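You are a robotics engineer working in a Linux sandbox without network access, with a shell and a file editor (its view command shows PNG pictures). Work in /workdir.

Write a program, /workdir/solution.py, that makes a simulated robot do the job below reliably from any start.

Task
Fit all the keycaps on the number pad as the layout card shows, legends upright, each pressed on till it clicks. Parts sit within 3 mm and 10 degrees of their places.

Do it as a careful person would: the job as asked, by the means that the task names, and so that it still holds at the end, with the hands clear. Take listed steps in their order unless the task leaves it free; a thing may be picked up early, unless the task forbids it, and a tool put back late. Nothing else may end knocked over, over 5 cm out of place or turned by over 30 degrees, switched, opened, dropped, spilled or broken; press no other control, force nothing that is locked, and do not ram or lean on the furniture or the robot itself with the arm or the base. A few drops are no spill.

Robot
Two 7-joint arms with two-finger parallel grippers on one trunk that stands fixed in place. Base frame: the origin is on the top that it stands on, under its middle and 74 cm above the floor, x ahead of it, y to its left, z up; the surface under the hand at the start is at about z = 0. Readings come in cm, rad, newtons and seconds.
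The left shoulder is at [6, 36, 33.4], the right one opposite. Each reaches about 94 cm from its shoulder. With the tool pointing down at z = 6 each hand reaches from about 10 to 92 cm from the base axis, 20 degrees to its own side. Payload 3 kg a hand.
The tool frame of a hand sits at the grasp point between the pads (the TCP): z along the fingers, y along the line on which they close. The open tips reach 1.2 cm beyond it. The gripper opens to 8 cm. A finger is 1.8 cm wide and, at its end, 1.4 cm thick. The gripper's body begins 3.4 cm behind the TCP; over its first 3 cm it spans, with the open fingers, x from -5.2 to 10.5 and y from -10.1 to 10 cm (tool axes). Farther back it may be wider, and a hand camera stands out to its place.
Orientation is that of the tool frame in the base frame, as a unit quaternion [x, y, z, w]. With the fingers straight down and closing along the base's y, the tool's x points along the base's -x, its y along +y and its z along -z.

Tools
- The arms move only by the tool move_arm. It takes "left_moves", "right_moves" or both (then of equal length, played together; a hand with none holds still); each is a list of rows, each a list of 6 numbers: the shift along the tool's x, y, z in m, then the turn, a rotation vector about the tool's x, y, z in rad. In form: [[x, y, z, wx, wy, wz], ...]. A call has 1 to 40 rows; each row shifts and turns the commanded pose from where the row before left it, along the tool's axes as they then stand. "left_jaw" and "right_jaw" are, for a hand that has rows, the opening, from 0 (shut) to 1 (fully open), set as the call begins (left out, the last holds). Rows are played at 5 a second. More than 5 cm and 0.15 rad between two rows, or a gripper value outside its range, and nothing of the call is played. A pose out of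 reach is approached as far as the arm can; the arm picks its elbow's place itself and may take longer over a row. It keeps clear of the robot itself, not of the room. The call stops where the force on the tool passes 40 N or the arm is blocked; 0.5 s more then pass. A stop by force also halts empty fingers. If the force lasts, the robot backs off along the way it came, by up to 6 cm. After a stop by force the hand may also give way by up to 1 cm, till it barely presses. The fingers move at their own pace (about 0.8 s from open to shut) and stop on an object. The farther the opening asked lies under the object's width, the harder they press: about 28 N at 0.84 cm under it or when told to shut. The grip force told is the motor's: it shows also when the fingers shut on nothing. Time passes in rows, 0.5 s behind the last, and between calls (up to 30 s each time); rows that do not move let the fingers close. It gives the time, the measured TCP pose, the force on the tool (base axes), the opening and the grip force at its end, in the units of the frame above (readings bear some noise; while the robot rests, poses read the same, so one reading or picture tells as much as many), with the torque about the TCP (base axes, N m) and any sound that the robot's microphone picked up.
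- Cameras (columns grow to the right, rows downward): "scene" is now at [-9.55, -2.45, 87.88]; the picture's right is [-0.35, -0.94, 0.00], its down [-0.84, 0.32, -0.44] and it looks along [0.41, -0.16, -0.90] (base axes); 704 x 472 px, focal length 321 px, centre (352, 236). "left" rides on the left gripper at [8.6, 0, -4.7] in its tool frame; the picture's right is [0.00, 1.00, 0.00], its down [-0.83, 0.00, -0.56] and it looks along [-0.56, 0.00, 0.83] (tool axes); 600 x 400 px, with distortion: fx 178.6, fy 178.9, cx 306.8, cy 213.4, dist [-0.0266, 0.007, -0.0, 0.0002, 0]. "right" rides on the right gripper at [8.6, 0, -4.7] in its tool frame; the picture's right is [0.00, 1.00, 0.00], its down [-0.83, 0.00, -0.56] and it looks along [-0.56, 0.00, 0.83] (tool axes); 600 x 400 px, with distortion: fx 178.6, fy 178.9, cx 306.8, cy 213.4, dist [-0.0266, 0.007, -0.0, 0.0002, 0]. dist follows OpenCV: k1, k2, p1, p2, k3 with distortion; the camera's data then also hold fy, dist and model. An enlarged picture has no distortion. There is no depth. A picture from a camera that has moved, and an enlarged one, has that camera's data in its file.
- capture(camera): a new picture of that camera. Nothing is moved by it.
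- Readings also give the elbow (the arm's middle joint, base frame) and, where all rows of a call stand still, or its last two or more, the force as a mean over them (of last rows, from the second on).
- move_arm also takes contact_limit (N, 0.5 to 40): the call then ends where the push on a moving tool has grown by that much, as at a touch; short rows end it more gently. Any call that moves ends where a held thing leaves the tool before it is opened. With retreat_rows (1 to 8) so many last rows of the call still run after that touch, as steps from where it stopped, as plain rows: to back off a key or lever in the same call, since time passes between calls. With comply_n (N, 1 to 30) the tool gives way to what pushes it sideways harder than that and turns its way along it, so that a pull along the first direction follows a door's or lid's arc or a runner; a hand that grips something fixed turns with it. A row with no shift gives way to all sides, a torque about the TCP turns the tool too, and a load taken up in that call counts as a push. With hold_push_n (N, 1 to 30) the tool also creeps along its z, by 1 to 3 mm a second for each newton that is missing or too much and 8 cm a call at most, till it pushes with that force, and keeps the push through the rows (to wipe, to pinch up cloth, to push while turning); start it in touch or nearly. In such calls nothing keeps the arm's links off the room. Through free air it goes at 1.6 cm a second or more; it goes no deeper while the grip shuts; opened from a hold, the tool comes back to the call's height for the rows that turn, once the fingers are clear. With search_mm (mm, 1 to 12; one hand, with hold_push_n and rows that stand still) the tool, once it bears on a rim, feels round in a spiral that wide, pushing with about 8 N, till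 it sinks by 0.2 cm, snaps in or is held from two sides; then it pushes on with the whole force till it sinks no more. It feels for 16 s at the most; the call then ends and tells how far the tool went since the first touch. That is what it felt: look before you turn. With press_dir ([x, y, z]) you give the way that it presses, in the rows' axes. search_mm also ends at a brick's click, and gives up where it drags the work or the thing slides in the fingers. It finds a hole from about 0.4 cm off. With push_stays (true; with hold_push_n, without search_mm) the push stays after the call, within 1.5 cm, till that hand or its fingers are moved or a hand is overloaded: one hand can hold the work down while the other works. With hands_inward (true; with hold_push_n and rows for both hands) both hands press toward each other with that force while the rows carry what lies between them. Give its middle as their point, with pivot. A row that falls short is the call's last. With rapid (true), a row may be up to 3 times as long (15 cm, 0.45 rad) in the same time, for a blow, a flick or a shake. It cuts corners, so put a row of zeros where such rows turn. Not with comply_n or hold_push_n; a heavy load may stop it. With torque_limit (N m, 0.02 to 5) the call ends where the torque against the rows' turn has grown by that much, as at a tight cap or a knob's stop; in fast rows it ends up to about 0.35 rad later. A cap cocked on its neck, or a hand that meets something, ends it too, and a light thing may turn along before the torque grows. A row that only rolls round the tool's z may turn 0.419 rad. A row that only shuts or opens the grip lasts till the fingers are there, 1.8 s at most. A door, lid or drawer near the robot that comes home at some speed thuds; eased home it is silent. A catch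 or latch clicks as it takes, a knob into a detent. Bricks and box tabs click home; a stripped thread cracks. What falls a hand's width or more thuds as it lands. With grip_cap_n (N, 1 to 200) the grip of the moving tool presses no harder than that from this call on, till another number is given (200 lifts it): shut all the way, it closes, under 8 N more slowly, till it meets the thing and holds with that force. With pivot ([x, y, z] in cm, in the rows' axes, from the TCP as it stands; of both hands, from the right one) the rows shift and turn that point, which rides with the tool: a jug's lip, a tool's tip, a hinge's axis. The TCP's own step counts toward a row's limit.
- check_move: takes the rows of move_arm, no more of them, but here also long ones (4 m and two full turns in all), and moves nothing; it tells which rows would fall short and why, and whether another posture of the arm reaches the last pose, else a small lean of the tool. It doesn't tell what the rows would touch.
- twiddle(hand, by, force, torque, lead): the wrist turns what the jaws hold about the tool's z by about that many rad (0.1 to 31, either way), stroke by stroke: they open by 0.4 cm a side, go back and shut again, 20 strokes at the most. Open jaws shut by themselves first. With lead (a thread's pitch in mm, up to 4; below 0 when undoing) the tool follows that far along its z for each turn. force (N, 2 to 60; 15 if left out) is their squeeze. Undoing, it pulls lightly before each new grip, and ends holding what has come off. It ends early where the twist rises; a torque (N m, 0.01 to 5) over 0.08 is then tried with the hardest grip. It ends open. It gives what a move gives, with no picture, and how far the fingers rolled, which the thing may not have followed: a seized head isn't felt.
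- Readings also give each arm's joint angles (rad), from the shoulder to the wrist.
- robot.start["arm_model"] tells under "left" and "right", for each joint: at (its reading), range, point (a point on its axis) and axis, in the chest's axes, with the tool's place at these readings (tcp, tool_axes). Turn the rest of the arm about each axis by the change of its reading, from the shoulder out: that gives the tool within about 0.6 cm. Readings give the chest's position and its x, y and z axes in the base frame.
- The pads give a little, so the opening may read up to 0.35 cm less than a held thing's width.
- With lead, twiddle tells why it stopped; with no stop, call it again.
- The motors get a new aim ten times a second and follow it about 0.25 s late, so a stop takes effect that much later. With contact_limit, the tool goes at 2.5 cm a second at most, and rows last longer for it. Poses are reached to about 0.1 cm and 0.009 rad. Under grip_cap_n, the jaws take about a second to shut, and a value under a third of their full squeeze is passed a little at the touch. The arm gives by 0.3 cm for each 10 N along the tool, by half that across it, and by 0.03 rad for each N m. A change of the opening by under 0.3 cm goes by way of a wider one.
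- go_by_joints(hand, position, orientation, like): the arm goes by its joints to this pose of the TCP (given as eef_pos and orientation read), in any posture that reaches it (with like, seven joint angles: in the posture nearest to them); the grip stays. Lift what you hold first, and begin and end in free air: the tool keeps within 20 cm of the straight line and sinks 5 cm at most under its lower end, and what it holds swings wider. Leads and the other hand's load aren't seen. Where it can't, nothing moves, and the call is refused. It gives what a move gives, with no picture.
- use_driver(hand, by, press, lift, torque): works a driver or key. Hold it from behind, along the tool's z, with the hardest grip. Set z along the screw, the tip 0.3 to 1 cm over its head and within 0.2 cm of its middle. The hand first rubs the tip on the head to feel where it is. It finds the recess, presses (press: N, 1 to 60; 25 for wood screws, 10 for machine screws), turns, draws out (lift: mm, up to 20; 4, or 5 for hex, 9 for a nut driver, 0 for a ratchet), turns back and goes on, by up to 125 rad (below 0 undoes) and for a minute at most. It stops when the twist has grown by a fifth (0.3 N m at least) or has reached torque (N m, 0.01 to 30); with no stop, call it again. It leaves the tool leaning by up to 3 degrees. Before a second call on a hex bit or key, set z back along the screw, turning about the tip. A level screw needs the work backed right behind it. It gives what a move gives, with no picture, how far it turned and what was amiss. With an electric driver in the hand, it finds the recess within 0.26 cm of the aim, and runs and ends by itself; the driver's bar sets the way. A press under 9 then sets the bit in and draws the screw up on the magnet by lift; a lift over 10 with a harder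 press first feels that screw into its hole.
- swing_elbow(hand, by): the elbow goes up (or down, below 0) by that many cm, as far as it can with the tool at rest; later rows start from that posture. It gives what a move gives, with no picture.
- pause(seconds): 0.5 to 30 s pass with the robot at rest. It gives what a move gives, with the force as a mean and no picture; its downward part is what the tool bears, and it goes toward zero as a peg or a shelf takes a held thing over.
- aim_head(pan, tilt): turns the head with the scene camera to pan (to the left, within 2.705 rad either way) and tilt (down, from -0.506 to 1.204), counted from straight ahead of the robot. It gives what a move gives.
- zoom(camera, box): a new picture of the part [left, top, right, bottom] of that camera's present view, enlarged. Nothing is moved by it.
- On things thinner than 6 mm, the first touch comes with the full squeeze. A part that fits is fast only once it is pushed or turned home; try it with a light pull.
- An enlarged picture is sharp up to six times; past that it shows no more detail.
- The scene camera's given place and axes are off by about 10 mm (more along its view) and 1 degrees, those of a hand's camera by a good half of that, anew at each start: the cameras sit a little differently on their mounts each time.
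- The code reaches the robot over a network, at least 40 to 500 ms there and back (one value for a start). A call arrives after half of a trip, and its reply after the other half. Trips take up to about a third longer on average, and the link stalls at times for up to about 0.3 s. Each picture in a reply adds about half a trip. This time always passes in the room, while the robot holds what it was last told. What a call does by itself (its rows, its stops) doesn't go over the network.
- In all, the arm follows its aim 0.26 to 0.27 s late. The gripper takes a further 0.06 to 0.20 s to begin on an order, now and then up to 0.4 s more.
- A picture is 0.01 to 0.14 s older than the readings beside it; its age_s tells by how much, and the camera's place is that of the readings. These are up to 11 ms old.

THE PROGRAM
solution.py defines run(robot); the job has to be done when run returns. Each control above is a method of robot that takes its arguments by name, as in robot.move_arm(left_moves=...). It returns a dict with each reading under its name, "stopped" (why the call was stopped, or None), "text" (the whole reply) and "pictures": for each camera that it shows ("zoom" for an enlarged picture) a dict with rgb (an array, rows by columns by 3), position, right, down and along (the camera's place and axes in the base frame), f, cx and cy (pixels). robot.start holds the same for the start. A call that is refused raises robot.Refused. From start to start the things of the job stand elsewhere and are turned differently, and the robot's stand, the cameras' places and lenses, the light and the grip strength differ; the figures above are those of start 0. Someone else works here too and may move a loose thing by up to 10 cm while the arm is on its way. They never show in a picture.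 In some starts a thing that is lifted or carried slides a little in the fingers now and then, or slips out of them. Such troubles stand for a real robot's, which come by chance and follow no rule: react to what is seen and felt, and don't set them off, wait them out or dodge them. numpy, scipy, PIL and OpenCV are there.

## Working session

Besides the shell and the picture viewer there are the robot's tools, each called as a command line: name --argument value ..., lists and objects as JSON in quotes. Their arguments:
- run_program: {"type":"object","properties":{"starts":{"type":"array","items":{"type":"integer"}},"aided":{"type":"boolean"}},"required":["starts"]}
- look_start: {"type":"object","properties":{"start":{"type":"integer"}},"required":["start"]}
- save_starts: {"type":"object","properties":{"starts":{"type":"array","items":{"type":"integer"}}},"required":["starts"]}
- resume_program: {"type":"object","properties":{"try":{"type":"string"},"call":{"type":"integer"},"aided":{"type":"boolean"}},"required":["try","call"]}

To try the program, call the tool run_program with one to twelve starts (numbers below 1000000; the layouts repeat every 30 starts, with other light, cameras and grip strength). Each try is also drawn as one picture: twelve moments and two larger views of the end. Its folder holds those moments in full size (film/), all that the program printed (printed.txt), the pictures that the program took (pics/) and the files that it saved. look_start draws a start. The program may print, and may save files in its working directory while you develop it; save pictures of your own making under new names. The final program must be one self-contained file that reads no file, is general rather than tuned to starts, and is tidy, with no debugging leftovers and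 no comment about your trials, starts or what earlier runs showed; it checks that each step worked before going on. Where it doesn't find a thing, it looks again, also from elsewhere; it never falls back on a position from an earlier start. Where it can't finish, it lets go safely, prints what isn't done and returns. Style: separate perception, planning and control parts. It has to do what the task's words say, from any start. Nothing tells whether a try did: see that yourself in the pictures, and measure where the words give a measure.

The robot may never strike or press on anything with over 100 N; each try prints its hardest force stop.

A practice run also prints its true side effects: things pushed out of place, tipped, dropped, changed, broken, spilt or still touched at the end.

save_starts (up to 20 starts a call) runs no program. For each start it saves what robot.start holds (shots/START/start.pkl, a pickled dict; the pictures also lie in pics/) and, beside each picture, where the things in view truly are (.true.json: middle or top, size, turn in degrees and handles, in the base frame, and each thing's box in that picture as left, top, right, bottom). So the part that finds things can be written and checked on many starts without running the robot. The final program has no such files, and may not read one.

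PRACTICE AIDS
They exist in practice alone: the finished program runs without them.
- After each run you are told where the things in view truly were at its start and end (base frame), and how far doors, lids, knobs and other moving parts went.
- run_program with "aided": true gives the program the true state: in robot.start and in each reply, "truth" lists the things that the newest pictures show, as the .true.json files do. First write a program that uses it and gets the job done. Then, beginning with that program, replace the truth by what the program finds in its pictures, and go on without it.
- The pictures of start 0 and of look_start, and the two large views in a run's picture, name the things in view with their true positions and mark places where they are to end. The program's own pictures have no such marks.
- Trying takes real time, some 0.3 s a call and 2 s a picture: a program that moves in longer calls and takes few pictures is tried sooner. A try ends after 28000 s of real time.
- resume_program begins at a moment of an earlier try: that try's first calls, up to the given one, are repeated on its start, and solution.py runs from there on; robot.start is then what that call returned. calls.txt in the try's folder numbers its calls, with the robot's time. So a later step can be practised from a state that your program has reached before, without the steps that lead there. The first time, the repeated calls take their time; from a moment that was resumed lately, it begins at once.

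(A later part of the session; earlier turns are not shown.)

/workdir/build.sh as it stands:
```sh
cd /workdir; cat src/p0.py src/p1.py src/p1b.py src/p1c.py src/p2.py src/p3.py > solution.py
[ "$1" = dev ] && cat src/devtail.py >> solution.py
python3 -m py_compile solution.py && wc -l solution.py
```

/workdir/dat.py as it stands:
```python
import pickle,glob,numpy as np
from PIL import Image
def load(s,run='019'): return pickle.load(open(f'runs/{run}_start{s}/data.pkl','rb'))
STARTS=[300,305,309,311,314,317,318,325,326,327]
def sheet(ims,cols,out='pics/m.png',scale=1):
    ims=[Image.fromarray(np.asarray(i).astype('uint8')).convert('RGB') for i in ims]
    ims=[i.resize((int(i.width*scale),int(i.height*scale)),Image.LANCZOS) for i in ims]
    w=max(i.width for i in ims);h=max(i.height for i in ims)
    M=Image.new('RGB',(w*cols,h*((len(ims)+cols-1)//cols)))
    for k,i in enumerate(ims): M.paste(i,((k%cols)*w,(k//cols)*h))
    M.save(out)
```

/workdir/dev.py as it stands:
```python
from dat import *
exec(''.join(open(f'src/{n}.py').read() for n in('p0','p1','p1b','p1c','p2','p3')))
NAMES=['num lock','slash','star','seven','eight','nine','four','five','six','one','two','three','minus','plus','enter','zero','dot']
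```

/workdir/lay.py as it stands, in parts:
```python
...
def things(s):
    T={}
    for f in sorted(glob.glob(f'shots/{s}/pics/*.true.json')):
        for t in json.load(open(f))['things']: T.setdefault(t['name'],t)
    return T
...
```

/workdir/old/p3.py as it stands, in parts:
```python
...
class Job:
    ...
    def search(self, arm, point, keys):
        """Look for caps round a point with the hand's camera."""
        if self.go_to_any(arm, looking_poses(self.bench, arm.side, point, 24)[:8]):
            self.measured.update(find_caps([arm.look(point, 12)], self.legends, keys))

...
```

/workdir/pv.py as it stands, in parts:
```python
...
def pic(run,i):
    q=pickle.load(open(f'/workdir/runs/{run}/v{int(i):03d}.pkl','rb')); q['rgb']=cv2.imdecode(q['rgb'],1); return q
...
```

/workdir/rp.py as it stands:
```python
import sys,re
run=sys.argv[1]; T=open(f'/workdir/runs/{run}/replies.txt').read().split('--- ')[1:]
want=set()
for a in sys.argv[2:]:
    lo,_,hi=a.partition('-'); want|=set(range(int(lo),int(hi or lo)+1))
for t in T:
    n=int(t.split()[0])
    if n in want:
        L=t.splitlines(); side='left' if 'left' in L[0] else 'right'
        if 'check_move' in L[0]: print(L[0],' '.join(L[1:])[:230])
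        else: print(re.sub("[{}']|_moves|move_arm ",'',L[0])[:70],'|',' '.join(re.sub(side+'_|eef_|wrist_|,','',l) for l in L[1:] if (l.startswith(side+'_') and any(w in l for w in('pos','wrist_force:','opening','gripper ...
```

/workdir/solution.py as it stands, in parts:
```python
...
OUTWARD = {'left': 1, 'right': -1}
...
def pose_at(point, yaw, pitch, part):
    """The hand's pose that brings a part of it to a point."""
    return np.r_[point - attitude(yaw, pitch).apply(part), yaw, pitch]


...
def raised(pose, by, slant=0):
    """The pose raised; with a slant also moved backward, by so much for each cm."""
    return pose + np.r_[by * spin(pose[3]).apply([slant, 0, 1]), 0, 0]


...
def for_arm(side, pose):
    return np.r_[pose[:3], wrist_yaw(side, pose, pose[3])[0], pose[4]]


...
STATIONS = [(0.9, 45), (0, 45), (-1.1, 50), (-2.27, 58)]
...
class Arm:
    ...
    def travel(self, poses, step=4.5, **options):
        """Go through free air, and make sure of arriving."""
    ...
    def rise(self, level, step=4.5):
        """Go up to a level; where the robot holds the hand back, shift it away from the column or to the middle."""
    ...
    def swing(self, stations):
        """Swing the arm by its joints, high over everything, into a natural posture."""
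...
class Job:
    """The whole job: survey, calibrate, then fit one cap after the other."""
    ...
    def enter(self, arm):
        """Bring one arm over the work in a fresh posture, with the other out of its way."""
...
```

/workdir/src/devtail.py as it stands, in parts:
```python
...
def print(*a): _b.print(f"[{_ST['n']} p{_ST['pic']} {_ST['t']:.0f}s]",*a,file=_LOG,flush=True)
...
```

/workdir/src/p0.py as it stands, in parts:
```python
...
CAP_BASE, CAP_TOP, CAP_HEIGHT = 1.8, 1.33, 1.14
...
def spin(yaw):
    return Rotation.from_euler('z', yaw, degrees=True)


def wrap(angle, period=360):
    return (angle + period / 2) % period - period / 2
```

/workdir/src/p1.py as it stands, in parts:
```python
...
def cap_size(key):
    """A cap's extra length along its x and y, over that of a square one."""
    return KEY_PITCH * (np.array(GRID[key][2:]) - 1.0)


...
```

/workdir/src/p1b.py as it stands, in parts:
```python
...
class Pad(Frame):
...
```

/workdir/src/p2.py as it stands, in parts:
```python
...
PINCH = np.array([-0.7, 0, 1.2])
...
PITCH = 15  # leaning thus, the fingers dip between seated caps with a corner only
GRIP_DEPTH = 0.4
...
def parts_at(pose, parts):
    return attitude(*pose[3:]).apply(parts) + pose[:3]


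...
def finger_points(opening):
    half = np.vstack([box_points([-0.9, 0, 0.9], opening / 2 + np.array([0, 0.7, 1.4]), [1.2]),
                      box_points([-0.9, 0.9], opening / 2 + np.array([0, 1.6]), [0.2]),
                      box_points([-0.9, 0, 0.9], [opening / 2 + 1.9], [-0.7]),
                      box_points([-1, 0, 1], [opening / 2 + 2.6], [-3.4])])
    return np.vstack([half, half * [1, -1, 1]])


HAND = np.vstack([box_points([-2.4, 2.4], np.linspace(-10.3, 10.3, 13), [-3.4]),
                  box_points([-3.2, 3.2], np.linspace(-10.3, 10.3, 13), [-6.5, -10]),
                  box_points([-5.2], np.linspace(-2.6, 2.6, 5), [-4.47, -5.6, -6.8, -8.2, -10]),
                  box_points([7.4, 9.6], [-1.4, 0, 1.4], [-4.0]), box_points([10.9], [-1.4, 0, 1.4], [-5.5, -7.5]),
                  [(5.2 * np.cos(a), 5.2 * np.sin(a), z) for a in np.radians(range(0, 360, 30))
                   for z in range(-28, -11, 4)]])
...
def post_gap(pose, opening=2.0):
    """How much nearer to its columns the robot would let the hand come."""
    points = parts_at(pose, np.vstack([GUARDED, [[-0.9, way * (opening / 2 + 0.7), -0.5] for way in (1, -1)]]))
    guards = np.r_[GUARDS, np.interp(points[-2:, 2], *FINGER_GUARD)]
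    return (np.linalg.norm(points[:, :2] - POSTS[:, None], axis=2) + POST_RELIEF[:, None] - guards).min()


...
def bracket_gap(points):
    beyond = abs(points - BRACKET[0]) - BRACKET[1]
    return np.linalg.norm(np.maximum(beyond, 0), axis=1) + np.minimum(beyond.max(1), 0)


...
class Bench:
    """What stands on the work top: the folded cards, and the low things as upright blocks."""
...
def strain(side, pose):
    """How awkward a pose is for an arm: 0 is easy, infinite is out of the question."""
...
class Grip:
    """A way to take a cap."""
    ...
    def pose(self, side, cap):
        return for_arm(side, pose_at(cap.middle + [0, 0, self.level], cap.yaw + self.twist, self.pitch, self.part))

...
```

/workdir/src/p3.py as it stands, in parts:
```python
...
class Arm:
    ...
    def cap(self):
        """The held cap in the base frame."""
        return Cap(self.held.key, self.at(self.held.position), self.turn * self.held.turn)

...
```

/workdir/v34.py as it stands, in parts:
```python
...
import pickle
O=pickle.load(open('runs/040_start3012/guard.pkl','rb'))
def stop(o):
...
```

View /workdir/runs/041_start3025/film.png

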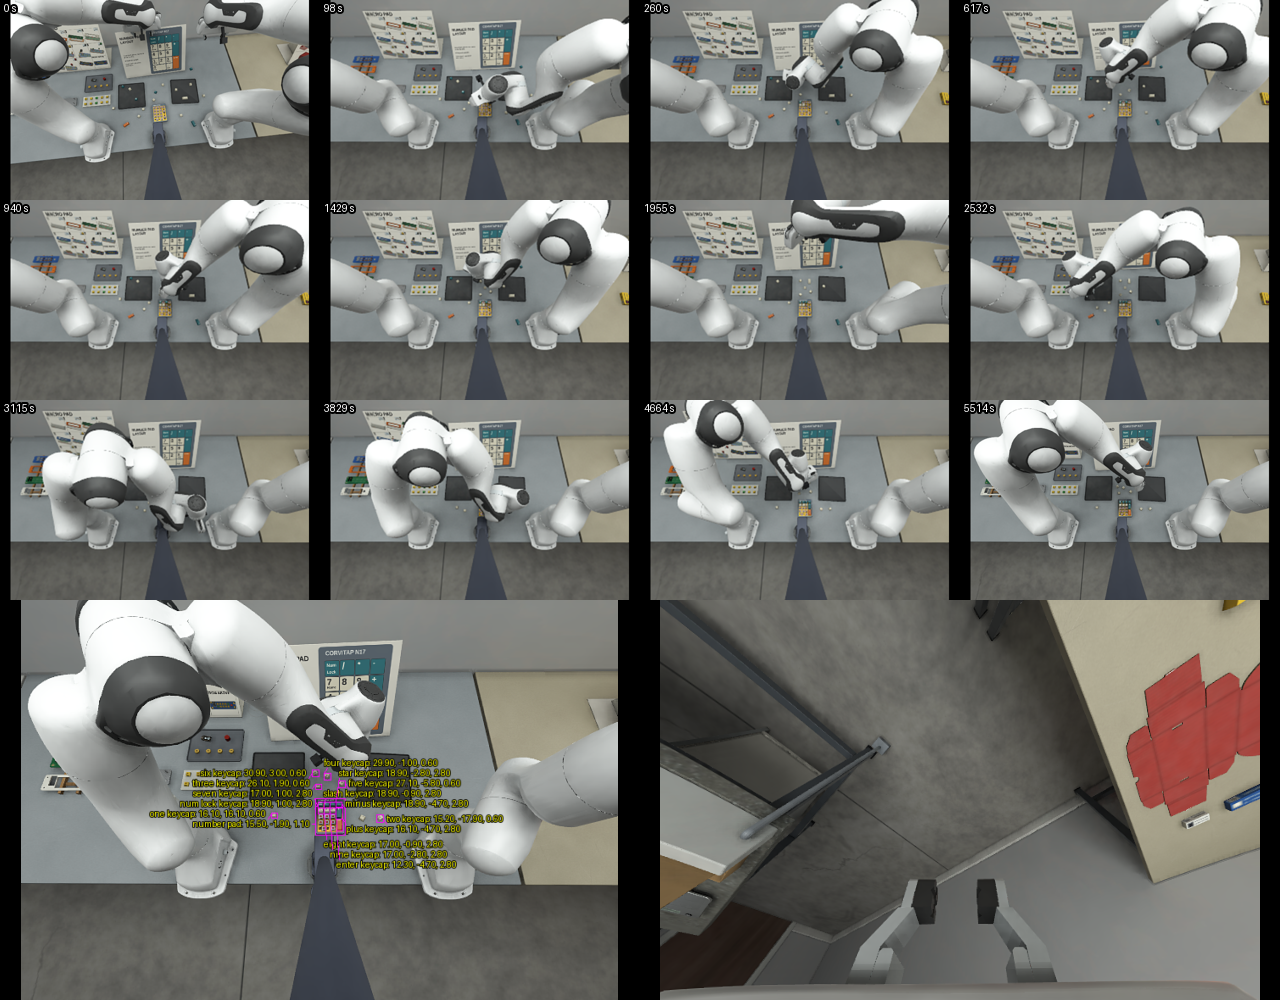

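```bash
cd /workdir; cat > v40.py <<'EOF'
from dev import *
import lay
for s in (25,26,28,0):
    T=lay.things(s); pad=T['number pad']; tp=np.array(pad['centre'])+spin(pad['yaw']).apply([0,-.4,0]); P=Pad(tp[0],tp[1],pad['yaw'])
    b=Bench([],[],[],P,set(),{})
    print('layout',s,P)
    for k in (0,3,6,9,10,11,14,15,16):
        row=[]
        for twist in (0,90,180,270):
            extra = cap_size(k)[0 if twist % 180 else 1]
            g=Grip(twist, PITCH, 1.4 + extra, PINCH, CAP_HEIGHT / 2 - GRIP_DEPTH, 0.08)
            put=g.pose('left',P.cap(k))
            pts=parts_at(put,np.vstack([HAND,finger_points(g.opening)]))
            row.append(f"yaw{wrap(put[3]):5.0f} post{post_gap(put,g.opening):5.1f} br{bracket_gap(pts).min():5.1f} L{strain('left',put):4.1f} R{strain('right',g.pose('right',P.cap(k))):4.1f}")
        print(f'{NAMES[k]:8}',np.round(P.cap(k).position[:2],1),' | '.join(row))
EOF
python3 v40.py
```

```text
layout 25 Pad(x=np.float64(15.1), y=np.float64(-1.9), yaw=-90.0)
num lock [18.9  1. ] yaw  -90 post  6.1 br  1.0 L 0.0 R 2.0 | yaw    0 post  8.1 br  1.8 L 0.4 R 0.4 | yaw   90 post  6.3 br  1.0 L 2.3 R 0.0 | yaw  180 post  7.1 br  4.1 L 0.2 R 0.0
seven    [17.  1.] yaw  -90 post  4.2 br  0.0 L 0.0 R 2.0 | yaw    0 post  6.2 br -0.1 L 0.5 R 0.5 | yaw   90 post  4.4 br -0.9 L 2.3 R 0.0 | yaw  180 post  5.2 br  2.2 L 0.3 R 0.0
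four     [15.1  1. ] yaw  -90 post  2.3 br  0.0 L 0.0 R 2.0 | yaw    0 post  4.3 br -1.1 L 0.6 R 0.6 | yaw   90 post  2.5 br -1.2 L 2.3 R 0.0 | yaw -180 post  3.3 br  0.3 L 0.3 R 0.0
one      [13.2  1. ] yaw  -90 post  0.4 br  0.0 L 0.0 R 1.9 | yaw    0 post  2.3 br -1.1 L 0.7 R 0.7 | yaw   90 post  0.7 br -1.2 L 2.2 R 0.0 | yaw -180 post  1.4 br -1.2 L 0.4 R 0.1
two      [13.2 -0.9] yaw  -90 post  0.7 br -1.2 L 0.0 R 2.2 | yaw    0 post  2.3 br -1.1 L 0.7 R 0.7 | yaw   90 post  0.4 br  0.0 L 1.9 R 0.0 | yaw -180 post  1.4 br -1.2 L 0.1 R 0.4
three    [13.2 -2.9] yaw  -90 post  1.4 br -1.2 L 0.0 R 2.5 | yaw    0 post  2.6 br -1.1 L 0.7 R 1.0 | yaw   90 post  0.6 br -0.2 L 1.6 R 0.0 | yaw -180 post  1.8 br -1.2 L 0.0 R 0.6
enter    [12.2 -4.8] yaw  -90 post  1.8 br  0.3 L 0.0 R 2.8 | yaw    0 post  2.5 br  0.7 L 0.8 R 1.4 | yaw   90 post  0.5 br -0.2 L 1.3 R 0.2 | yaw -180 post  1.6 br -0.5 L 0.0 R 1.0
zero     [11.3  0. ] yaw  -90 post -1.4 br -0.9 L 0.0 R 2.0 | yaw    0 post  0.6 br -1.1 L 0.8 R 0.8 | yaw   90 post -1.4 br -0.9 L 2.0 R 0.0 | yaw -180 post -0.5 br -1.3 L 0.2 R 0.2
dot      [11.3 -2.9] yaw  -90 post -0.1 br -1.2 L 0.0 R 2.5 | yaw    0 post  0.8 br -1.1 L 0.8 R 1.2 | yaw   90 post -1.2 br -0.2 L 1.6 R 0.0 | yaw -180 post -0.1 br -1.3 L 0.0 R 0.7
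layout 26 Pad(x=np.float64(17.489748025914096), y=np.float64(4.410019578262454), yaw=77.0)
num lock [13.1  2.5] yaw   77 post  2.6 br -0.4 L inf R 0.0 | yaw  167 post  2.0 br -1.2 L 0.7 R 0.0 | yaw -103 post  1.1 br -0.2 L 0.0 R 1.3 | yaw  -13 post  3.1 br -0.1 L 0.4 R 1.1
seven    [15.   2.1] yaw   77 post  3.9 br -0.4 L inf R 0.0 | yaw  167 post  3.7 br  0.0 L 0.6 R 0.0 | yaw -103 post  2.6 br -0.2 L 0.0 R 1.4 | yaw  -13 post  4.6 br -0.1 L 0.1 R 1.0
four     [16.8  1.6] yaw   77 post  5.4 br -0.5 L inf R 0.0 | yaw  167 post  5.4 br  1.6 L 0.5 R 0.0 | yaw -103 post  4.3 br -0.2 L 0.0 R 1.5 | yaw  -13 post  6.3 br -0.1 L 0.0 R 0.9
one      [18.7  1.2] yaw   77 post  7.0 br  0.7 L inf R 0.0 | yaw  167 post  7.2 br  3.5 L 0.4 R 0.0 | yaw -103 post  6.1 br  0.1 L 0.0 R 1.5 | yaw  -13 post  8.0 br  1.6 L 0.0 R 0.9
two      [19.1  3.1] yaw   77 post  8.1 br  1.4 L inf R 0.0 | yaw  167 post  8.0 br  3.9 L 0.6 R 0.0 | yaw -103 post  6.9 br  0.5 L 0.0 R 1.2 | yaw  -13 post  8.9 br  2.3 L 0.0 R 0.9
three    [19.6  4.9] yaw   77 post  9.3 br  3.2 L inf R 0.0 | yaw  167 post  8.9 br  4.5 L 0.9 R 0.0 | yaw -103 post  7.9 br  0.9 L 0.0 R 1.2 | yaw  -13 post  9.9 br  3.8 L 0.1 R 0.9
enter    [20.9  6.6] yaw   77 post 11.3 br  5.3 L inf R 0.0 | yaw  167 post 10.8 br  5.8 L 1.1 R 0.0 | yaw -103 post  9.9 br  2.4 L 0.1 R 1.2 | yaw  -13 post 11.9 br  6.0 L 0.2 R 0.8
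zero     [20.8  1.7] yaw   77 post  9.1 br  2.7 L inf R 0.0 | yaw  167 post  9.3 br  5.5 L 0.4 R 0.0 | yaw -103 post  8.2 br  2.0 L 0.0 R 1.4 | yaw  -13 post 10.1 br  3.6 L 0.0 R 0.8
dot      [21.4  4.5] yaw   77 post 10.7 br  4.1 L inf R 0.0 | yaw  167 post 10.5 br  6.2 L 0.7 R 0.0 | yaw -103 post  9.5 br  2.6 L 0.0 R 1.3 | yaw  -13 post 11.5 br  5.0 L 0.0 R 0.8
layout 28 Pad(x=np.float64(15.210251974085905), y=np.float64(3.010019578262454), yaw=-77.0)
num lock [18.3  6.7] yaw  -77 post  6.5 br  1.6 L 0.2 R inf | yaw   13 post  8.4 br  1.8 L 1.5 R 0.1 | yaw  103 post  6.8 br  1.0 L 2.8 R 0.0 | yaw -167 post  7.6 br  4.1 L 0.9 R 0.0
seven    [16.4  6.2] yaw  -77 post  4.6 br -0.2 L 0.2 R inf | yaw   13 post  6.5 br  0.0 L 1.6 R 0.2 | yaw  103 post  4.9 br -0.5 L inf R 0.0 | yaw -167 post  5.7 br  2.1 L 0.9 R 0.0
four     [14.6  5.8] yaw  -77 post  2.7 br -0.2 L 0.2 R inf | yaw   13 post  4.6 br -0.2 L 1.8 R 0.2 | yaw  103 post  3.1 br -1.0 L inf R 0.0 | yaw -167 post  3.8 br  0.3 L 0.9 R 0.0
one      [12.7  5.4] yaw  -77 post  0.8 br -0.2 L 0.2 R 1.8 | yaw   13 post  2.7 br -0.6 L 2.0 R 0.3 | yaw  103 post  1.3 br -1.2 L inf R 0.0 | yaw -167 post  1.9 br -0.9 L 0.9 R 0.0
two      [13.1  3.5] yaw  -77 post  0.8 br -0.2 L 0.0 R inf | yaw   13 post  2.8 br -1.1 L 1.7 R 0.3 | yaw  103 post  0.8 br -1.2 L 2.2 R 0.0 | yaw -167 post  1.7 br -0.8 L 0.6 R 0.0
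three    [13.6  1.7] yaw  -77 post  1.3 br -1.2 L 0.0 R inf | yaw   13 post  2.7 br -1.1 L 1.4 R 0.2 | yaw  103 post  0.8 br -0.7 L 1.9 R 0.0 | yaw -167 post  1.9 br -0.9 L 0.3 R 0.1
enter    [13.1 -0.4] yaw  -77 post  1.5 br -1.2 L 0.0 R inf | yaw   13 post  2.3 br -1.1 L 1.2 R 0.2 | yaw  103 post  0.4 br -0.2 L 1.6 R 0.0 | yaw -167 post  1.5 br -1.3 L 0.0 R 0.4
zero     [11.1  4. ] yaw  -77 post -1.2 br -0.2 L 0.1 R 1.8 | yaw   13 post  0.8 br -1.1 L 2.0 R 0.4 | yaw  103 post -0.8 br -1.2 L 2.2 R 0.0 | yaw -167 post -0.1 br -1.3 L 0.7 R 0.0
dot      [11.7  1.2] yaw  -77 post -0.4 br -1.2 L 0.0 R 2.3 | yaw   13 post  0.8 br -1.1 L 1.5 R 0.3 | yaw  103 post -1.1 br -0.7 L 1.8 R 0.0 | yaw -167 post  0.0 br -1.3 L 0.3 R 0.2
layout 0 Pad(x=np.float64(18.59701846065653), y=np.float64(-5.351252262637941), yaw=97.0)
num lock [15.2 -8.7] yaw   97 post  5.8 br  1.6 L 1.2 R 0.7 | yaw -173 post  6.5 br  1.2 L 0.0 R inf | yaw  -83 post  7.6 br  5.0 L 0.0 R inf | yaw    7 post  7.9 br  4.5 L 0.9 R 1.2
seven    [17.1 -8.4] yaw   97 post  7.1 br  1.6 L 1.3 R 0.6 | yaw -173 post  7.9 br  3.0 L 0.0 R inf | yaw  -83 post  8.7 br  5.1 L 0.0 R inf | yaw    7 post  9.1 br  5.4 L 0.8 R 0.9
four     [18.9 -8.2] yaw   97 post  8.5 br  1.6 L 1.3 R 0.4 | yaw -173 post  9.4 br  4.8 L 0.0 R 1.3 | yaw  -83 post 10.0 br  5.1 L 0.0 R inf | yaw    7 post 10.5 br  5.5 L 0.7 R 0.7
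one      [20.8 -8. ] yaw   97 post 10.0 br  2.7 L 1.4 R 0.3 | yaw -173 post 11.0 br  6.7 L 0.0 R 1.2 | yaw  -83 post 11.3 br  5.5 L 0.0 R inf | yaw    7 post 12.0 br  6.2 L 0.7 R 0.5
two      [20.6 -6.1] yaw   97 post  9.0 br  2.2 L 1.4 R 0.0 | yaw -173 post 10.0 br  5.7 L 0.0 R 1.0 | yaw  -83 post 10.1 br  3.8 L 0.0 R inf | yaw    7 post 10.9 br  4.6 L 0.6 R 0.2
three    [20.4 -4.2] yaw   97 post  8.1 br  2.0 L 1.5 R 0.0 | yaw -173 post  9.2 br  5.3 L 0.0 R 0.7 | yaw  -83 post  9.1 br  2.5 L 0.0 R inf | yaw    7 post 10.1 br  3.4 L 0.6 R 0.0
enter    [21.1 -2.2] yaw   97 post  8.4 br  2.7 L 1.5 R 0.0 | yaw -173 post  9.5 br  6.0 L 0.0 R 0.4 | yaw  -83 post  9.1 br  3.0 L 0.0 R inf | yaw    7 post 10.3 br  3.9 L 0.6 R 0.0
zero     [22.6 -6.8] yaw   97 post 11.1 br  4.2 L 1.5 R 0.0 | yaw -173 post 12.2 br  7.9 L 0.0 R 0.9 | yaw  -83 post 12.2 br  5.8 L 0.0 R inf | yaw    7 post 13.1 br  6.7 L 0.6 R 0.1
dot      [22.3 -3.9] yaw   97 post  9.9 br  3.8 L 1.5 R 0.0 | yaw -173 post 11.0 br  7.2 L 0.0 R 0.6 | yaw  -83 post 10.7 br  4.3 L 0.0 R inf | yaw    7 post 11.8 br  5.2 L 0.5 R 0.0
```

```bash
cd /workdir; cat src/x7.py; ls runs/040_start3012; cat runs/040_start3012/log.txt | tail -20; grep -n "STOP\|setback\|REFUSED" runs/039_start3012/log.txt runs/039_start3004/log.txt| cut -c1-200; cat pv.py
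```

```text
def _run(robot):
    job=Job(robot); L,R=job.arms
    for arm in job.arms: arm.rise(38)
    for arm in sorted(job.arms, key=lambda arm: -arm.position[1] * OUTWARD[arm.side]):
        arm.swing(STATIONS[1:]); arm.parked=True
    out=[]; arm=L
    job.enter(arm)
    for pan in (0,1.57,-1.57,2.7):
        arm.travel([for_arm('left',np.array([30,0,30,0,15.]))],opening=2.5)
        robot.aim_head(pan=pan,tilt=1.2)
        robot.capture(camera='left')
        rng=np.random.default_rng(1)
        for i in range(110):
            b=rng.uniform(-75,75); u=spin(b).apply([1,0,0]); lev=rng.choice([0.5,0.5,2,6,10])
            pitch=rng.choice([-28,-14,15,15,28,40,50]); th=rng.uniform(-180,180) if pitch<30 else rng.uniform(-70,70); part=[0,0,1.2]
            ps=[for_arm(arm.side,pose_at(np.array([0,0,lev])+d*u,b+th,pitch,part)) for d in (24,22,0)]
            for p in ps: p[3]=ps[2][3]
            rows=[r for r,_,_ in arm.rows([raised(ps[0],8)]+ps,25,50)]
            try: t=robot.check_move(**{arm.side+'_moves':rows})['text']
            except robot.Refused as e: t='refused'
            out.append((pan,b,lev,pitch,th,ps[2],len(rows),t))
    _pickle.dump(out,open('guard.pkl','wb'))
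calls.txt
film
film.png
guard.pkl
log.txt
pics
printed.txt
replies.txt
solution.py
v001.pkl
v002.pkl
v003.pkl
v004.pkl
[8 p0 18s]   enter left
[463 p4 107s] real 328
runs/039_start3012/log.txt:68:[259 p67 389s] !! setback: the cap does not lie right on its stem
runs/039_start3012/log.txt:231:[724 p137 1176s] !! setback: the fingers did not close on the cap as planned
runs/039_start3012/log.txt:238:[749 p142 1228s] !! setback: the fingers did not close on the cap as planned
runs/039_start3012/log.txt:245:[778 p147 1282s] !! setback: the fingers did not close on the cap as planned
runs/039_start3012/log.txt:252:[805 p152 1332s] !! setback: the fingers did not close on the cap as planned
runs/039_start3012/log.txt:259:[831 p157 1377s] !! setback: the fingers did not close on the cap as planned
runs/039_start3012/log.txt:270:[880 p176 1451s] !! STOP stopped in row 3 (left hand): the held thing left the tool; the commanded pose is now the 
runs/039_start3012/log.txt:271:[880 p176 1451s] !! setback: the left arm was stopped in row 3 (left hand): the held thing left the tool; the commanded pose is n
runs/039_start3012/log.txt:281:[897 p179 1483s] !! setback: the left arm fell short
runs/039_start3012/log.txt:356:[939 p180 1511s] !! setback: the cap is not where it was seen
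runs/039_start3012/log.txt:373:[956 p183 1536s] !! setback: the cap is not where it was seen
runs/039_start3012/log.txt:394:[975 p186 1561s] !! setback: the cap is not where it was seen
runs/039_start3012/log.txt:405:[1025 p205 1639s] !! setback: the fingers did not close on the cap as planned
runs/039_start3012/log.txt:412:[1052 p210 1692s] !! setback: the fingers did not close on the cap as planned
runs/039_start3012/log.txt:426:[1118 p234 1802s] !! STOP stopped in row 1 (left hand): the held thing left the tool; the commanded pose is now the 
runs/039_start3012/log.txt:427:[1118 p234 1802s] !! setback: the left arm was stopped in row 1 (left hand): the held thing left the tool; the commanded pose is n
runs/039_start3012/log.txt:437:[1136 p237 1835s] !! setback: the left arm fell short
runs/039_start3012/log.txt:526:[1185 p238 1865s] !! setback: the cap is not where it was seen
runs/039_start3012/log.txt:547:[1204 p241 1890s] !! setback: the cap is not where it was seen
runs/039_start3004/log.txt:77:[327 p53 465s] !! setback: the cap does not lie right on its stem
runs/039_start3004/log.txt:84:[347 p59 493s] !! setback: the cap does not lie right on its stem
runs/039_start3004/log.txt:204:[682 p96 1048s] !! STOP stopped in row 2 (right hand): the arm was blocked (arm near the robot's body); the comman
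runs/039_start3004/log.txt:205:[682 p96 1048s] !! setback: the right arm was stopped in row 2 (right hand): the arm was blocked (arm near the robot's body); th
runs/039_start3004/log.txt:206:[686 p96 1053s] !! STOP stopped in row 2 (right hand): the arm was blocked (arm near the robot's body); the comman
runs/039_start3004/log.txt:207:[686 p96 1053s] !! setback: the right arm was stopped in row 2 (right hand): the arm was blocked (arm near the robot's body); th
runs/039_start3004/log.txt:208:[687 p96 1055s] !! STOP stopped in row 6 (right hand): the arm was blocked (arm near the robot's body); the comman
import sys,pickle,cv2,numpy as np
from dat import sheet
def pic(run,i):
    q=pickle.load(open(f'/workdir/runs/{run}/v{int(i):03d}.pkl','rb')); q['rgb']=cv2.imdecode(q['rgb'],1); return q
if __name__=='__main__':
    run=sys.argv[1]; cols=int(sys.argv[2]); sc=float(sys.argv[3]); ims=[]
    for i in sys.argv[4:]:
        r,i=i.split(':') if ':' in i else (run,i)
        im=pic(r,i)['rgb'].copy(); cv2.putText(im,i,(4,24),0,.8,(255,255,0),2); ims.append(im)
    sheet(ims,cols,scale=sc)
```

```bash
cd /workdir; python3 - <<'EOF'
from pv import *
ims=[pic('040_start3012',1)['rgb'][0:400,100:500]]
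ims=[cv2.resize(ims[0],(800,800),interpolation=cv2.INTER_CUBIC)]
sheet(ims,1,scale=1)
import pickle,collections,re
G=pickle.load(open('runs/040_start3012/guard.pkl','rb'))
print(collections.Counter(re.sub(r'[\d.]+','#',g[-1])[:200] for g in G).most_common(8))
EOF
sed -n 270,284p runs/039_start3012/log.txt | cut -c1-200; python3 rp.py 039_start3012 893-897 | cut -c1-400 | head -60
```

```text
[("left hand would fall short: row # (row #: the arm would meet the robot's body; short by # cm and # rad; no clear posture reaches the last pose from here)", 216), ('left hand would fall short: row #, #, #, # (row #: the arm would meet the other arm; short by # cm and # rad; no clear posture reaches the last pose from here)', 52), ('left hand would fall short: row #, #, #, # (row #: joint #, # at its end (# is at the shoulder); short by # cm and # rad; no clear posture reaches the last pose from here)', 24), ("left hand would fall short: row #, #, # (row #: the arm would meet the robot's body; short by # cm and # rad; no clear posture reaches the last pose from here)", 20), ("left hand would fall short: row #, #, #, #, #, # (row #: the arm would meet the robot's body; short by # cm and # rad; no clear posture reaches the last pose from here)", 20), ("left hand would fall short: row #, #, #, # (row #: the arm would meet the robot's body; short by # cm and # rad; no clear posture reaches the last pose from here)", 20), ('left hand would fall short: row #, #, #, #, # (row #: joint #, # at its end (# is at the shoulder); short by # cm and # rad; no clear posture reaches the last pose from here)', 12), ("left hand would fall short: row #, #, #, #, # (row #: the arm would meet the robot's body; short by # cm and # rad; no clear posture reaches the last pose from here)", 12)]
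[880 p176 1451s] !! STOP stopped in row 3 (left hand): the held thing left the tool; the commanded pose is now the 
[880 p176 1451s] !! setback: the left arm was stopped in row 3 (left hand): the held thing left the tool; the commanded pose is n
[882 p176 1454s]   enter left
[884 p176 1462s] scan [25.6, -5.3, 0.0] ['six']
[887 p177 1464s]   spots [[7.8, -2.8, 0.7], [27.4, -6.1, 2.3]]
[887 p177 1464s] inspect [7.8, -2.8, 0.7] ['six']
[890 p178 1467s]   still missing []
[890 p178 1467s] fetch left six [7.1, -2.3, 0.6] -166 tilt 0 (0, -14, 1.8, -0.1, [0.71, 0.0], 0, '')
[891 p178 1467s]   refused
[891 p178 1467s] fetch left six [7.1, -2.3, 0.6] -166 tilt 0 (105, 32, 2.15, -0.2, [-0.9, -2.48], 0, 'push')
[894 p179 1479s]   sight [7.21, -2.3, 0.0] -165.6 ('err', [0.01, 0.1, -0.03], 0.4, 'tilt', 0)
[897 p179 1483s] !! setback: the left arm fell short
[898 p179 1485s]   enter left
[900 p179 1489s] fetch left six [7.2, -2.3, 0.6] -166 tilt 0 (105, 36, 2.15, -0.2, [-0.9, -2.48], 0, 'push')
[901 p179 1489s]   refused
893 left: 4, left_jaw: 0.9875 | pos: [10.64 -3.11 6.03] force: [-0.1 -0.9 0.0] opening: 7.96 gripper_force: 0.0
894 zoom camera: left, box: [205, 196, 347, 291] | 
895 left: 5 | pos: [9.88 -1.66 4.13] force: [-0.2 -0.4 0.4] opening: 7.96 gripper_force: 0.1 left hand out of reach approached as far as the arm can: row 4 (row 4: the arm would meet the robot's body; short by 0.9 cm and 0.0 rad)
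896 left: 3 | pos: [9.88 -1.67 4.14] force: [-0.1 -0.1 0.7] opening: 7.96 gripper_force: 0.1 left hand out of reach approached as far as the arm can: row 1 (row 1: the arm would meet the robot's body; short by 0.6 cm and 0.0 rad)
897 left: 3 | pos: [9.88 -1.66 4.14] force: [0.4 0.2 -0.1] opening: 7.96 gripper_force: 0.1 left hand out of reach approached as far as the arm can: row 1 (row 1: the arm would meet the robot's body; short by 0.6 cm and 0.0 rad)
```

View /workdir/pics/m.png

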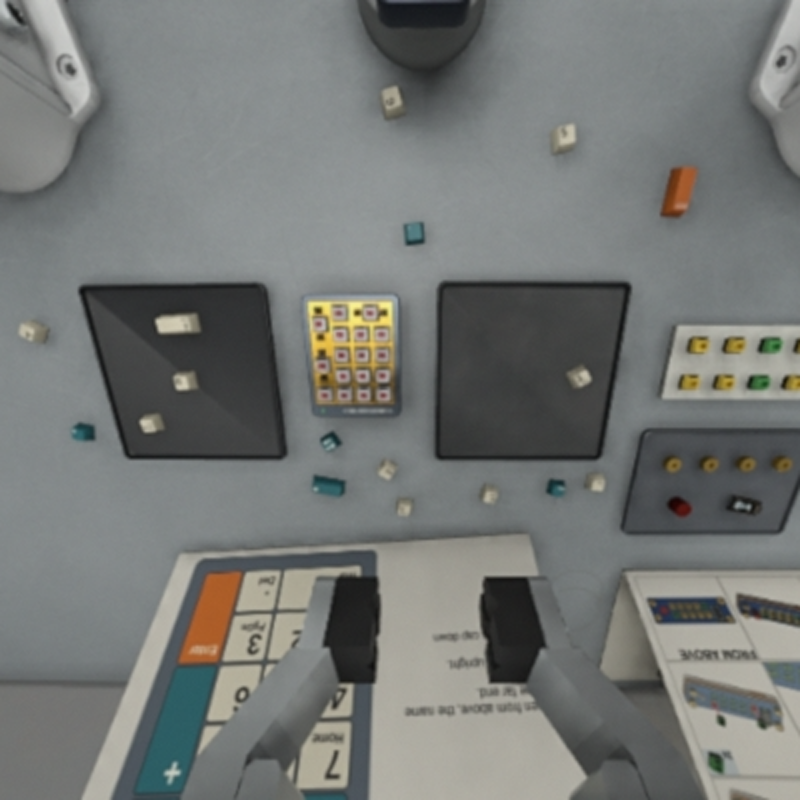

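```bash
cd /workdir; cat > src/x8.py <<'EOF'
def _run(robot):
    job=Job(robot); L,R=job.arms
    for arm in job.arms: arm.rise(38)
    for arm in sorted(job.arms, key=lambda arm: -arm.position[1] * OUTWARD[arm.side]):
        arm.swing(STATIONS[1:]); arm.parked=True
    out=[]
    for arm in (R,):
        job.enter(arm)
        for yaw in (180,150,210,90,270,0):
            arm.travel([for_arm(arm.side,np.array([30,0,20,yaw,0.]))],opening=2.5)
            for pitch in ((-28,-20,-14,-7,0,7,15) if yaw in(180,150,210) else (-20,0,15,28,40)):
                for y in (0,3,-3):
                  for lev in (3.0,5.5):
                    part=[0.7*(-1 if pitch>0 else 1),0,1.2]
                    ps=[for_arm(arm.side,pose_at(np.array([x,y,lev]),yaw,pitch,part)) for x in (24,22,4)]
                    for p in ps: p[3]=arm.pose[3]
                    rows=[r for r,_,_ in arm.rows([raised(ps[0],8)]+ps,25,50)]
                    try: t=robot.check_move(**{arm.side+'_moves':rows})['text']
                    except robot.Refused as e: t='refused'
                    out.append((arm.side,yaw,pitch,y,lev,len(rows),t))
    _pickle.dump(out,open('guard.pkl','wb'))
EOF
sh build.sh dev; cat src/x8.py >> solution.py
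```

```text
1990 solution.py
```

run_program --starts '[3025]' --aided true

```text
start 3025: the program ran to its end; ended at 69 s after 233 calls; force stops 0; side effects: none; picture: runs/042_start3025/film.png
truly, at the start (base frame, cm): number pad middle [15.5, -1.9, 1.1], turned -90.0 degrees; num lock keycap middle [26.7, 12.6, 1.0], turned 171.0 degrees; slash keycap middle [37.0, 21.3, 1.0], turned -139.0 degrees; star keycap middle [30.6, -0.7, 0.6], turned -120.0 degrees; minus keycap middle [46.3, -28.0, 0.6], turned -158.0 degrees; seven keycap middle [33.8, -25.2, 1.0], turned -176.0 degrees; eight keycap middle [35.6, -6.2, 0.6], turned 95.0 degrees; nine keycap middle [34.6, 16.5, 1.0], turned 34.0 degrees; plus keycap middle [6.7, -22.1, 0.6], turned 108.0 degrees; four keycap middle [24.5, -32.3, 0.6], turned -100.0 degrees; five keycap middle [12.7, -15.3, 0.6], turned 98.0 degrees; six keycap middle [14.9, 11.3, 0.6], turned 48.0 degrees; one keycap middle [22.0, 27.5, 0.6], turned 176.0 degrees; two keycap middle [30.8, -14.7, 1.0], turned 171.0 degrees; three keycap middle [25.0, 1.0, 0.6], turned -137.0 degrees; enter keycap middle [10.5, 19.5, 0.6], turned -151.0 degrees
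truly, at the end (base frame, cm): number pad middle [15.5, -1.9, 1.1], turned -90.0 degrees; num lock keycap middle [26.7, 12.6, 1.0], turned 171.0 degrees; slash keycap middle [37.0, 21.3, 1.0], turned -139.0 degrees; star keycap middle [30.6, -0.7, 0.6], turned -120.0 degrees; minus keycap middle [46.3, -28.0, 0.6], turned -158.0 degrees; seven keycap middle [33.8, -25.2, 1.0], turned -176.0 degrees; eight keycap middle [35.6, -6.2, 0.6], turned 95.0 degrees; nine keycap middle [34.6, 16.5, 1.0], turned 34.0 degrees; plus keycap middle [6.7, -22.1, 0.6], turned 108.0 degrees; four keycap middle [24.5, -32.3, 0.6], turned -100.0 degrees; five keycap middle [12.7, -15.3, 0.6], turned 98.0 degrees; six keycap middle [14.9, 11.3, 0.6], turned 48.0 degrees; one keycap middle [22.0, 27.5, 0.6], turned 176.0 degrees; two keycap middle [30.8, -14.7, 1.0], turned 171.0 degrees; three keycap middle [25.0, 1.0, 0.6], turned -137.0 degrees; enter keycap middle [10.5, 19.5, 0.6], turned -151.0 degrees
0 events; [8 p0 17s]   enter right
[233 p0 66s] real 99
```

```bash
cd /workdir; cat > v41.py <<'EOF'
from dev import *
import re
G=pickle.load(open('runs/042_start3025/guard.pkl','rb'))
tab={}
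for side,yaw,pitch,y,lev,n,t in G:
    m=re.search(r'row ([\d, ]+) \(row (\d+): (.*?); short by ([\d.]+) cm',t)
    part=[0.7*(-1 if pitch>0 else 1),0,1.2]
    xs=np.arange(24,4,-.1); mod=next((x for x in xs if min(post_gap(pose_at(np.array([x,y,lev]),yaw,pitch,part),2.5),bracket_gap(parts_at(pose_at(np.array([x,y,lev]),yaw,pitch,part),np.vstack([HAND,finger_points(2.5)]))).min()-.6)<0),4)
    v=f'{4+float(m[4]):5.1f}' if m and int(m[2])==n and 'body' in m[3] else '  ?  ' if m else ' ok  '
    tab.setdefault((yaw,pitch),[]).append(f'{v}/{mod:4.1f}')
print('         y=0 lo, hi | y=3 | y=-3   (true/model)')
for k,v in tab.items(): print(f'{k[0]:4}{k[1]:4}',' '.join(v))
print(G[0][-1])
EOF
python3 v41.py
```

```text
         y=0 lo, hi | y=3 | y=-3   (true/model)
 180 -28   6.8/10.7   4.7/ 8.7   7.0/10.7   4.8/ 8.7   7.0/10.7   4.8/ 8.7
 180 -20   7.4/11.8   5.1/11.7   7.0/11.8   5.0/11.7   7.7/11.8   5.0/11.7
 180 -14   6.9/12.5   6.2/12.5   7.2/12.5   6.1/12.5   7.4/12.5   5.1/12.5
 180  -7   8.1/13.3   6.8/13.3   8.1/13.3   6.2/13.3   7.5/13.3   6.1/13.3
 180   0   9.3/14.1   7.7/14.1  10.6/14.1   7.1/14.1   9.1/14.1   6.9/14.1
 180   7   8.6/13.8   7.1/13.5   8.4/13.8   6.5/13.5   8.4/13.8   6.4/13.5
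 180  15   9.6/15.4   8.2/14.6   9.4/15.4   8.2/14.6   9.4/15.4   8.2/14.6
 150 -28   7.8/11.7   5.7/10.4   7.9/11.7   5.7/12.1   6.2/11.0  ok  / 8.7
 150 -20   8.0/12.6   6.5/12.5   8.0/12.6   6.4/12.7   6.3/11.9  ok  /11.9
 150 -14   8.4/13.2   5.8/13.2   8.5/13.2   6.2/13.2   7.4/13.1   5.0/13.1
 150  -7   8.0/13.9   6.5/13.9   8.2/14.9   6.8/14.4   7.7/13.9   6.1/13.9
 150   0   9.1/14.6   6.9/14.6   9.6/15.8   8.5/15.2   9.1/14.6   7.1/14.6
 150   7   8.6/14.3   6.8/14.1   7.8/15.4   6.9/15.4   8.2/14.3   6.4/14.1
 150  15   9.2/15.7   8.2/15.0   8.8/16.6   7.9/16.3   9.3/15.7   8.2/15.0
 210 -28   7.8/11.7   5.5/10.4   6.3/11.0  ok  / 8.7   7.9/11.7   5.8/12.1
 210 -20   8.4/12.6   6.1/12.5   7.8/11.9   5.0/11.9   8.5/12.6   6.0/12.7
 210 -14   8.4/13.2   6.0/13.2   7.4/13.1   5.1/13.1   8.4/13.2   6.0/13.2
 210  -7   8.1/13.9   7.4/13.9   8.0/13.9   6.1/13.9   8.0/14.9   6.4/14.4
 210   0   8.9/14.6   6.8/14.6  10.7/14.6   7.1/14.6   8.8/15.8   7.8/15.1
 210   7   8.5/14.3   6.7/14.1   8.4/14.3   6.4/14.1   7.9/15.4   7.1/15.4
 210  15   9.2/15.7   8.2/15.0   9.5/15.7   8.2/15.0   9.6/16.6   9.1/16.3
  90 -20  13.4/18.5  11.9/18.5  13.4/18.4  12.0/18.5  11.7/18.5   8.0/18.5
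  90   0  13.4/18.5  11.8/18.5  12.7/18.5  10.9/18.5  13.3/18.5  11.6/18.5
  90  15  13.4/18.5  11.9/18.5  12.4/18.5  10.8/18.5  13.4/18.5  11.9/18.5
  90  28  13.3/18.5  12.0/18.5  10.2/18.2   6.3/18.5  13.6/18.4  12.3/18.4
  90  40  12.7/18.5  11.7/18.5   7.9/ 9.6   5.7/ 5.4  13.6/18.5  13.0/18.5
 270 -20  13.4/18.5  12.2/18.5  12.7/18.5  12.0/18.5  13.4/18.4  12.0/18.5
 270   0  13.4/18.5  11.8/18.5  13.4/18.5  11.6/18.5  12.7/18.5   9.9/18.5
 270  15  13.4/18.5  11.9/18.5  13.4/18.5  11.9/18.5  12.3/18.5   9.6/18.5
 270  28  13.3/18.5  11.9/18.5  13.4/18.4  12.3/18.4  10.2/18.2   ?  /18.5
 270  40  12.7/18.5  11.7/18.5  13.4/18.5  13.0/18.5  13.7/ 9.6  15.3/ 5.4
   0 -20  15.8/14.3  15.1/20.7  15.3/14.3  14.7/20.7  15.3/14.3  14.7/20.7
   0   0  12.2/18.4  11.3/18.4  11.9/18.4  10.6/18.4  11.9/18.4  10.2/18.4
   0  15  10.2/17.6   9.6/16.3   9.5/17.6   9.3/16.3   9.6/17.6   8.8/16.3
   0  28   7.5/14.8   7.0/ 8.7   7.0/14.8   5.7/ 8.7   7.0/14.8   5.8/ 8.7
   0  40   6.7/11.0   4.4/ 7.6   6.7/11.0   4.7/ 7.6   6.7/11.0   4.7/ 7.6
right hand would fall short: row 4 (row 4: the arm would meet the robot's body; short by 2.8 cm and 0.0 rad; no clear posture reaches the last pose from here)
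```

```bash
cd /workdir; python3 pv.py 039_start3012 4 0.5 31 32 33 34 35 177 178 179 180 183 186 238; head -c 1500 runs/039_start3012/replies.txt | tail -c 900; python3 - <<'EOF'
from pv import *
for i in (31,32,33,34,35,177,178,179,180,183,186,238): print(i,np.round(pic('039_start3012',i)['position'],1))
EOF
```

```text
: [6.9, -35.41, 65.8]
left joints allow a turn about the tool's z of: [4.014, -1.745]
chest position: [0.01, -0.0, 33.39]
chest axes: [[1.0, 0.0, 0.0], [0.0, 1.0, 0.0], [0.0, 0.0, 1.0]]
head pan, tilt: [0.063, 1.189]
--- 2 move_arm {'right_moves': 3}
t: 3.0
left_eef_pos: [61.54, 16.68, 38.05]
left_orientation: [0.0, 1.0, 0.0, 0.0]
left_wrist_force: [0.8, -0.9, -0.4]
left_moment: [0.03, 0.02, 0.0]
left_opening: 7.99
left_gripper_force: 0.1
left_joint angles: [0.26, 0.093, 0.079, 1.827, -0.007, 1.222, 0.34]
left_elbow: [16.62, 32.38, 64.27]
right_eef_pos: [53.37, -30.41, 37.96]
right_orientation: [0.0, 1.0, 0.0, 0.0]
right_wrist_force: [-0.3, -0.1, 0.4]
right_moment: [-0.01, 0.0, 0.01]
right_opening: 7.98
right_gripper_force: 0.0
right_joint angles: [0.038, -0.246, 0.073, 2.217, 0.019, 1.171, 0.101]
right_elbow: [6.38, -35.48, 66.09]
right joints allow a turn about the tool's z of: [2.094,31 [ 7.2 -2.2 16.9]
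32 [14.8 -2.1 15.8]
33 [ 7.2  5.4 15.8]
34 [ 0.8 -5.9 15.9]
35 [ 7.3 -9.6 15.8]
177 [25.8 -5.4 24. ]
178 [ 8.  -2.9 16.7]
179 [ 8.3  1.1 14.6]
180 [ 6.7  1.8 15.4]
183 [ 7.3  1.1 15.4]
186 [ 7.7  0.4 15.7]
238 [ 7.2  1.2 15.6]
```

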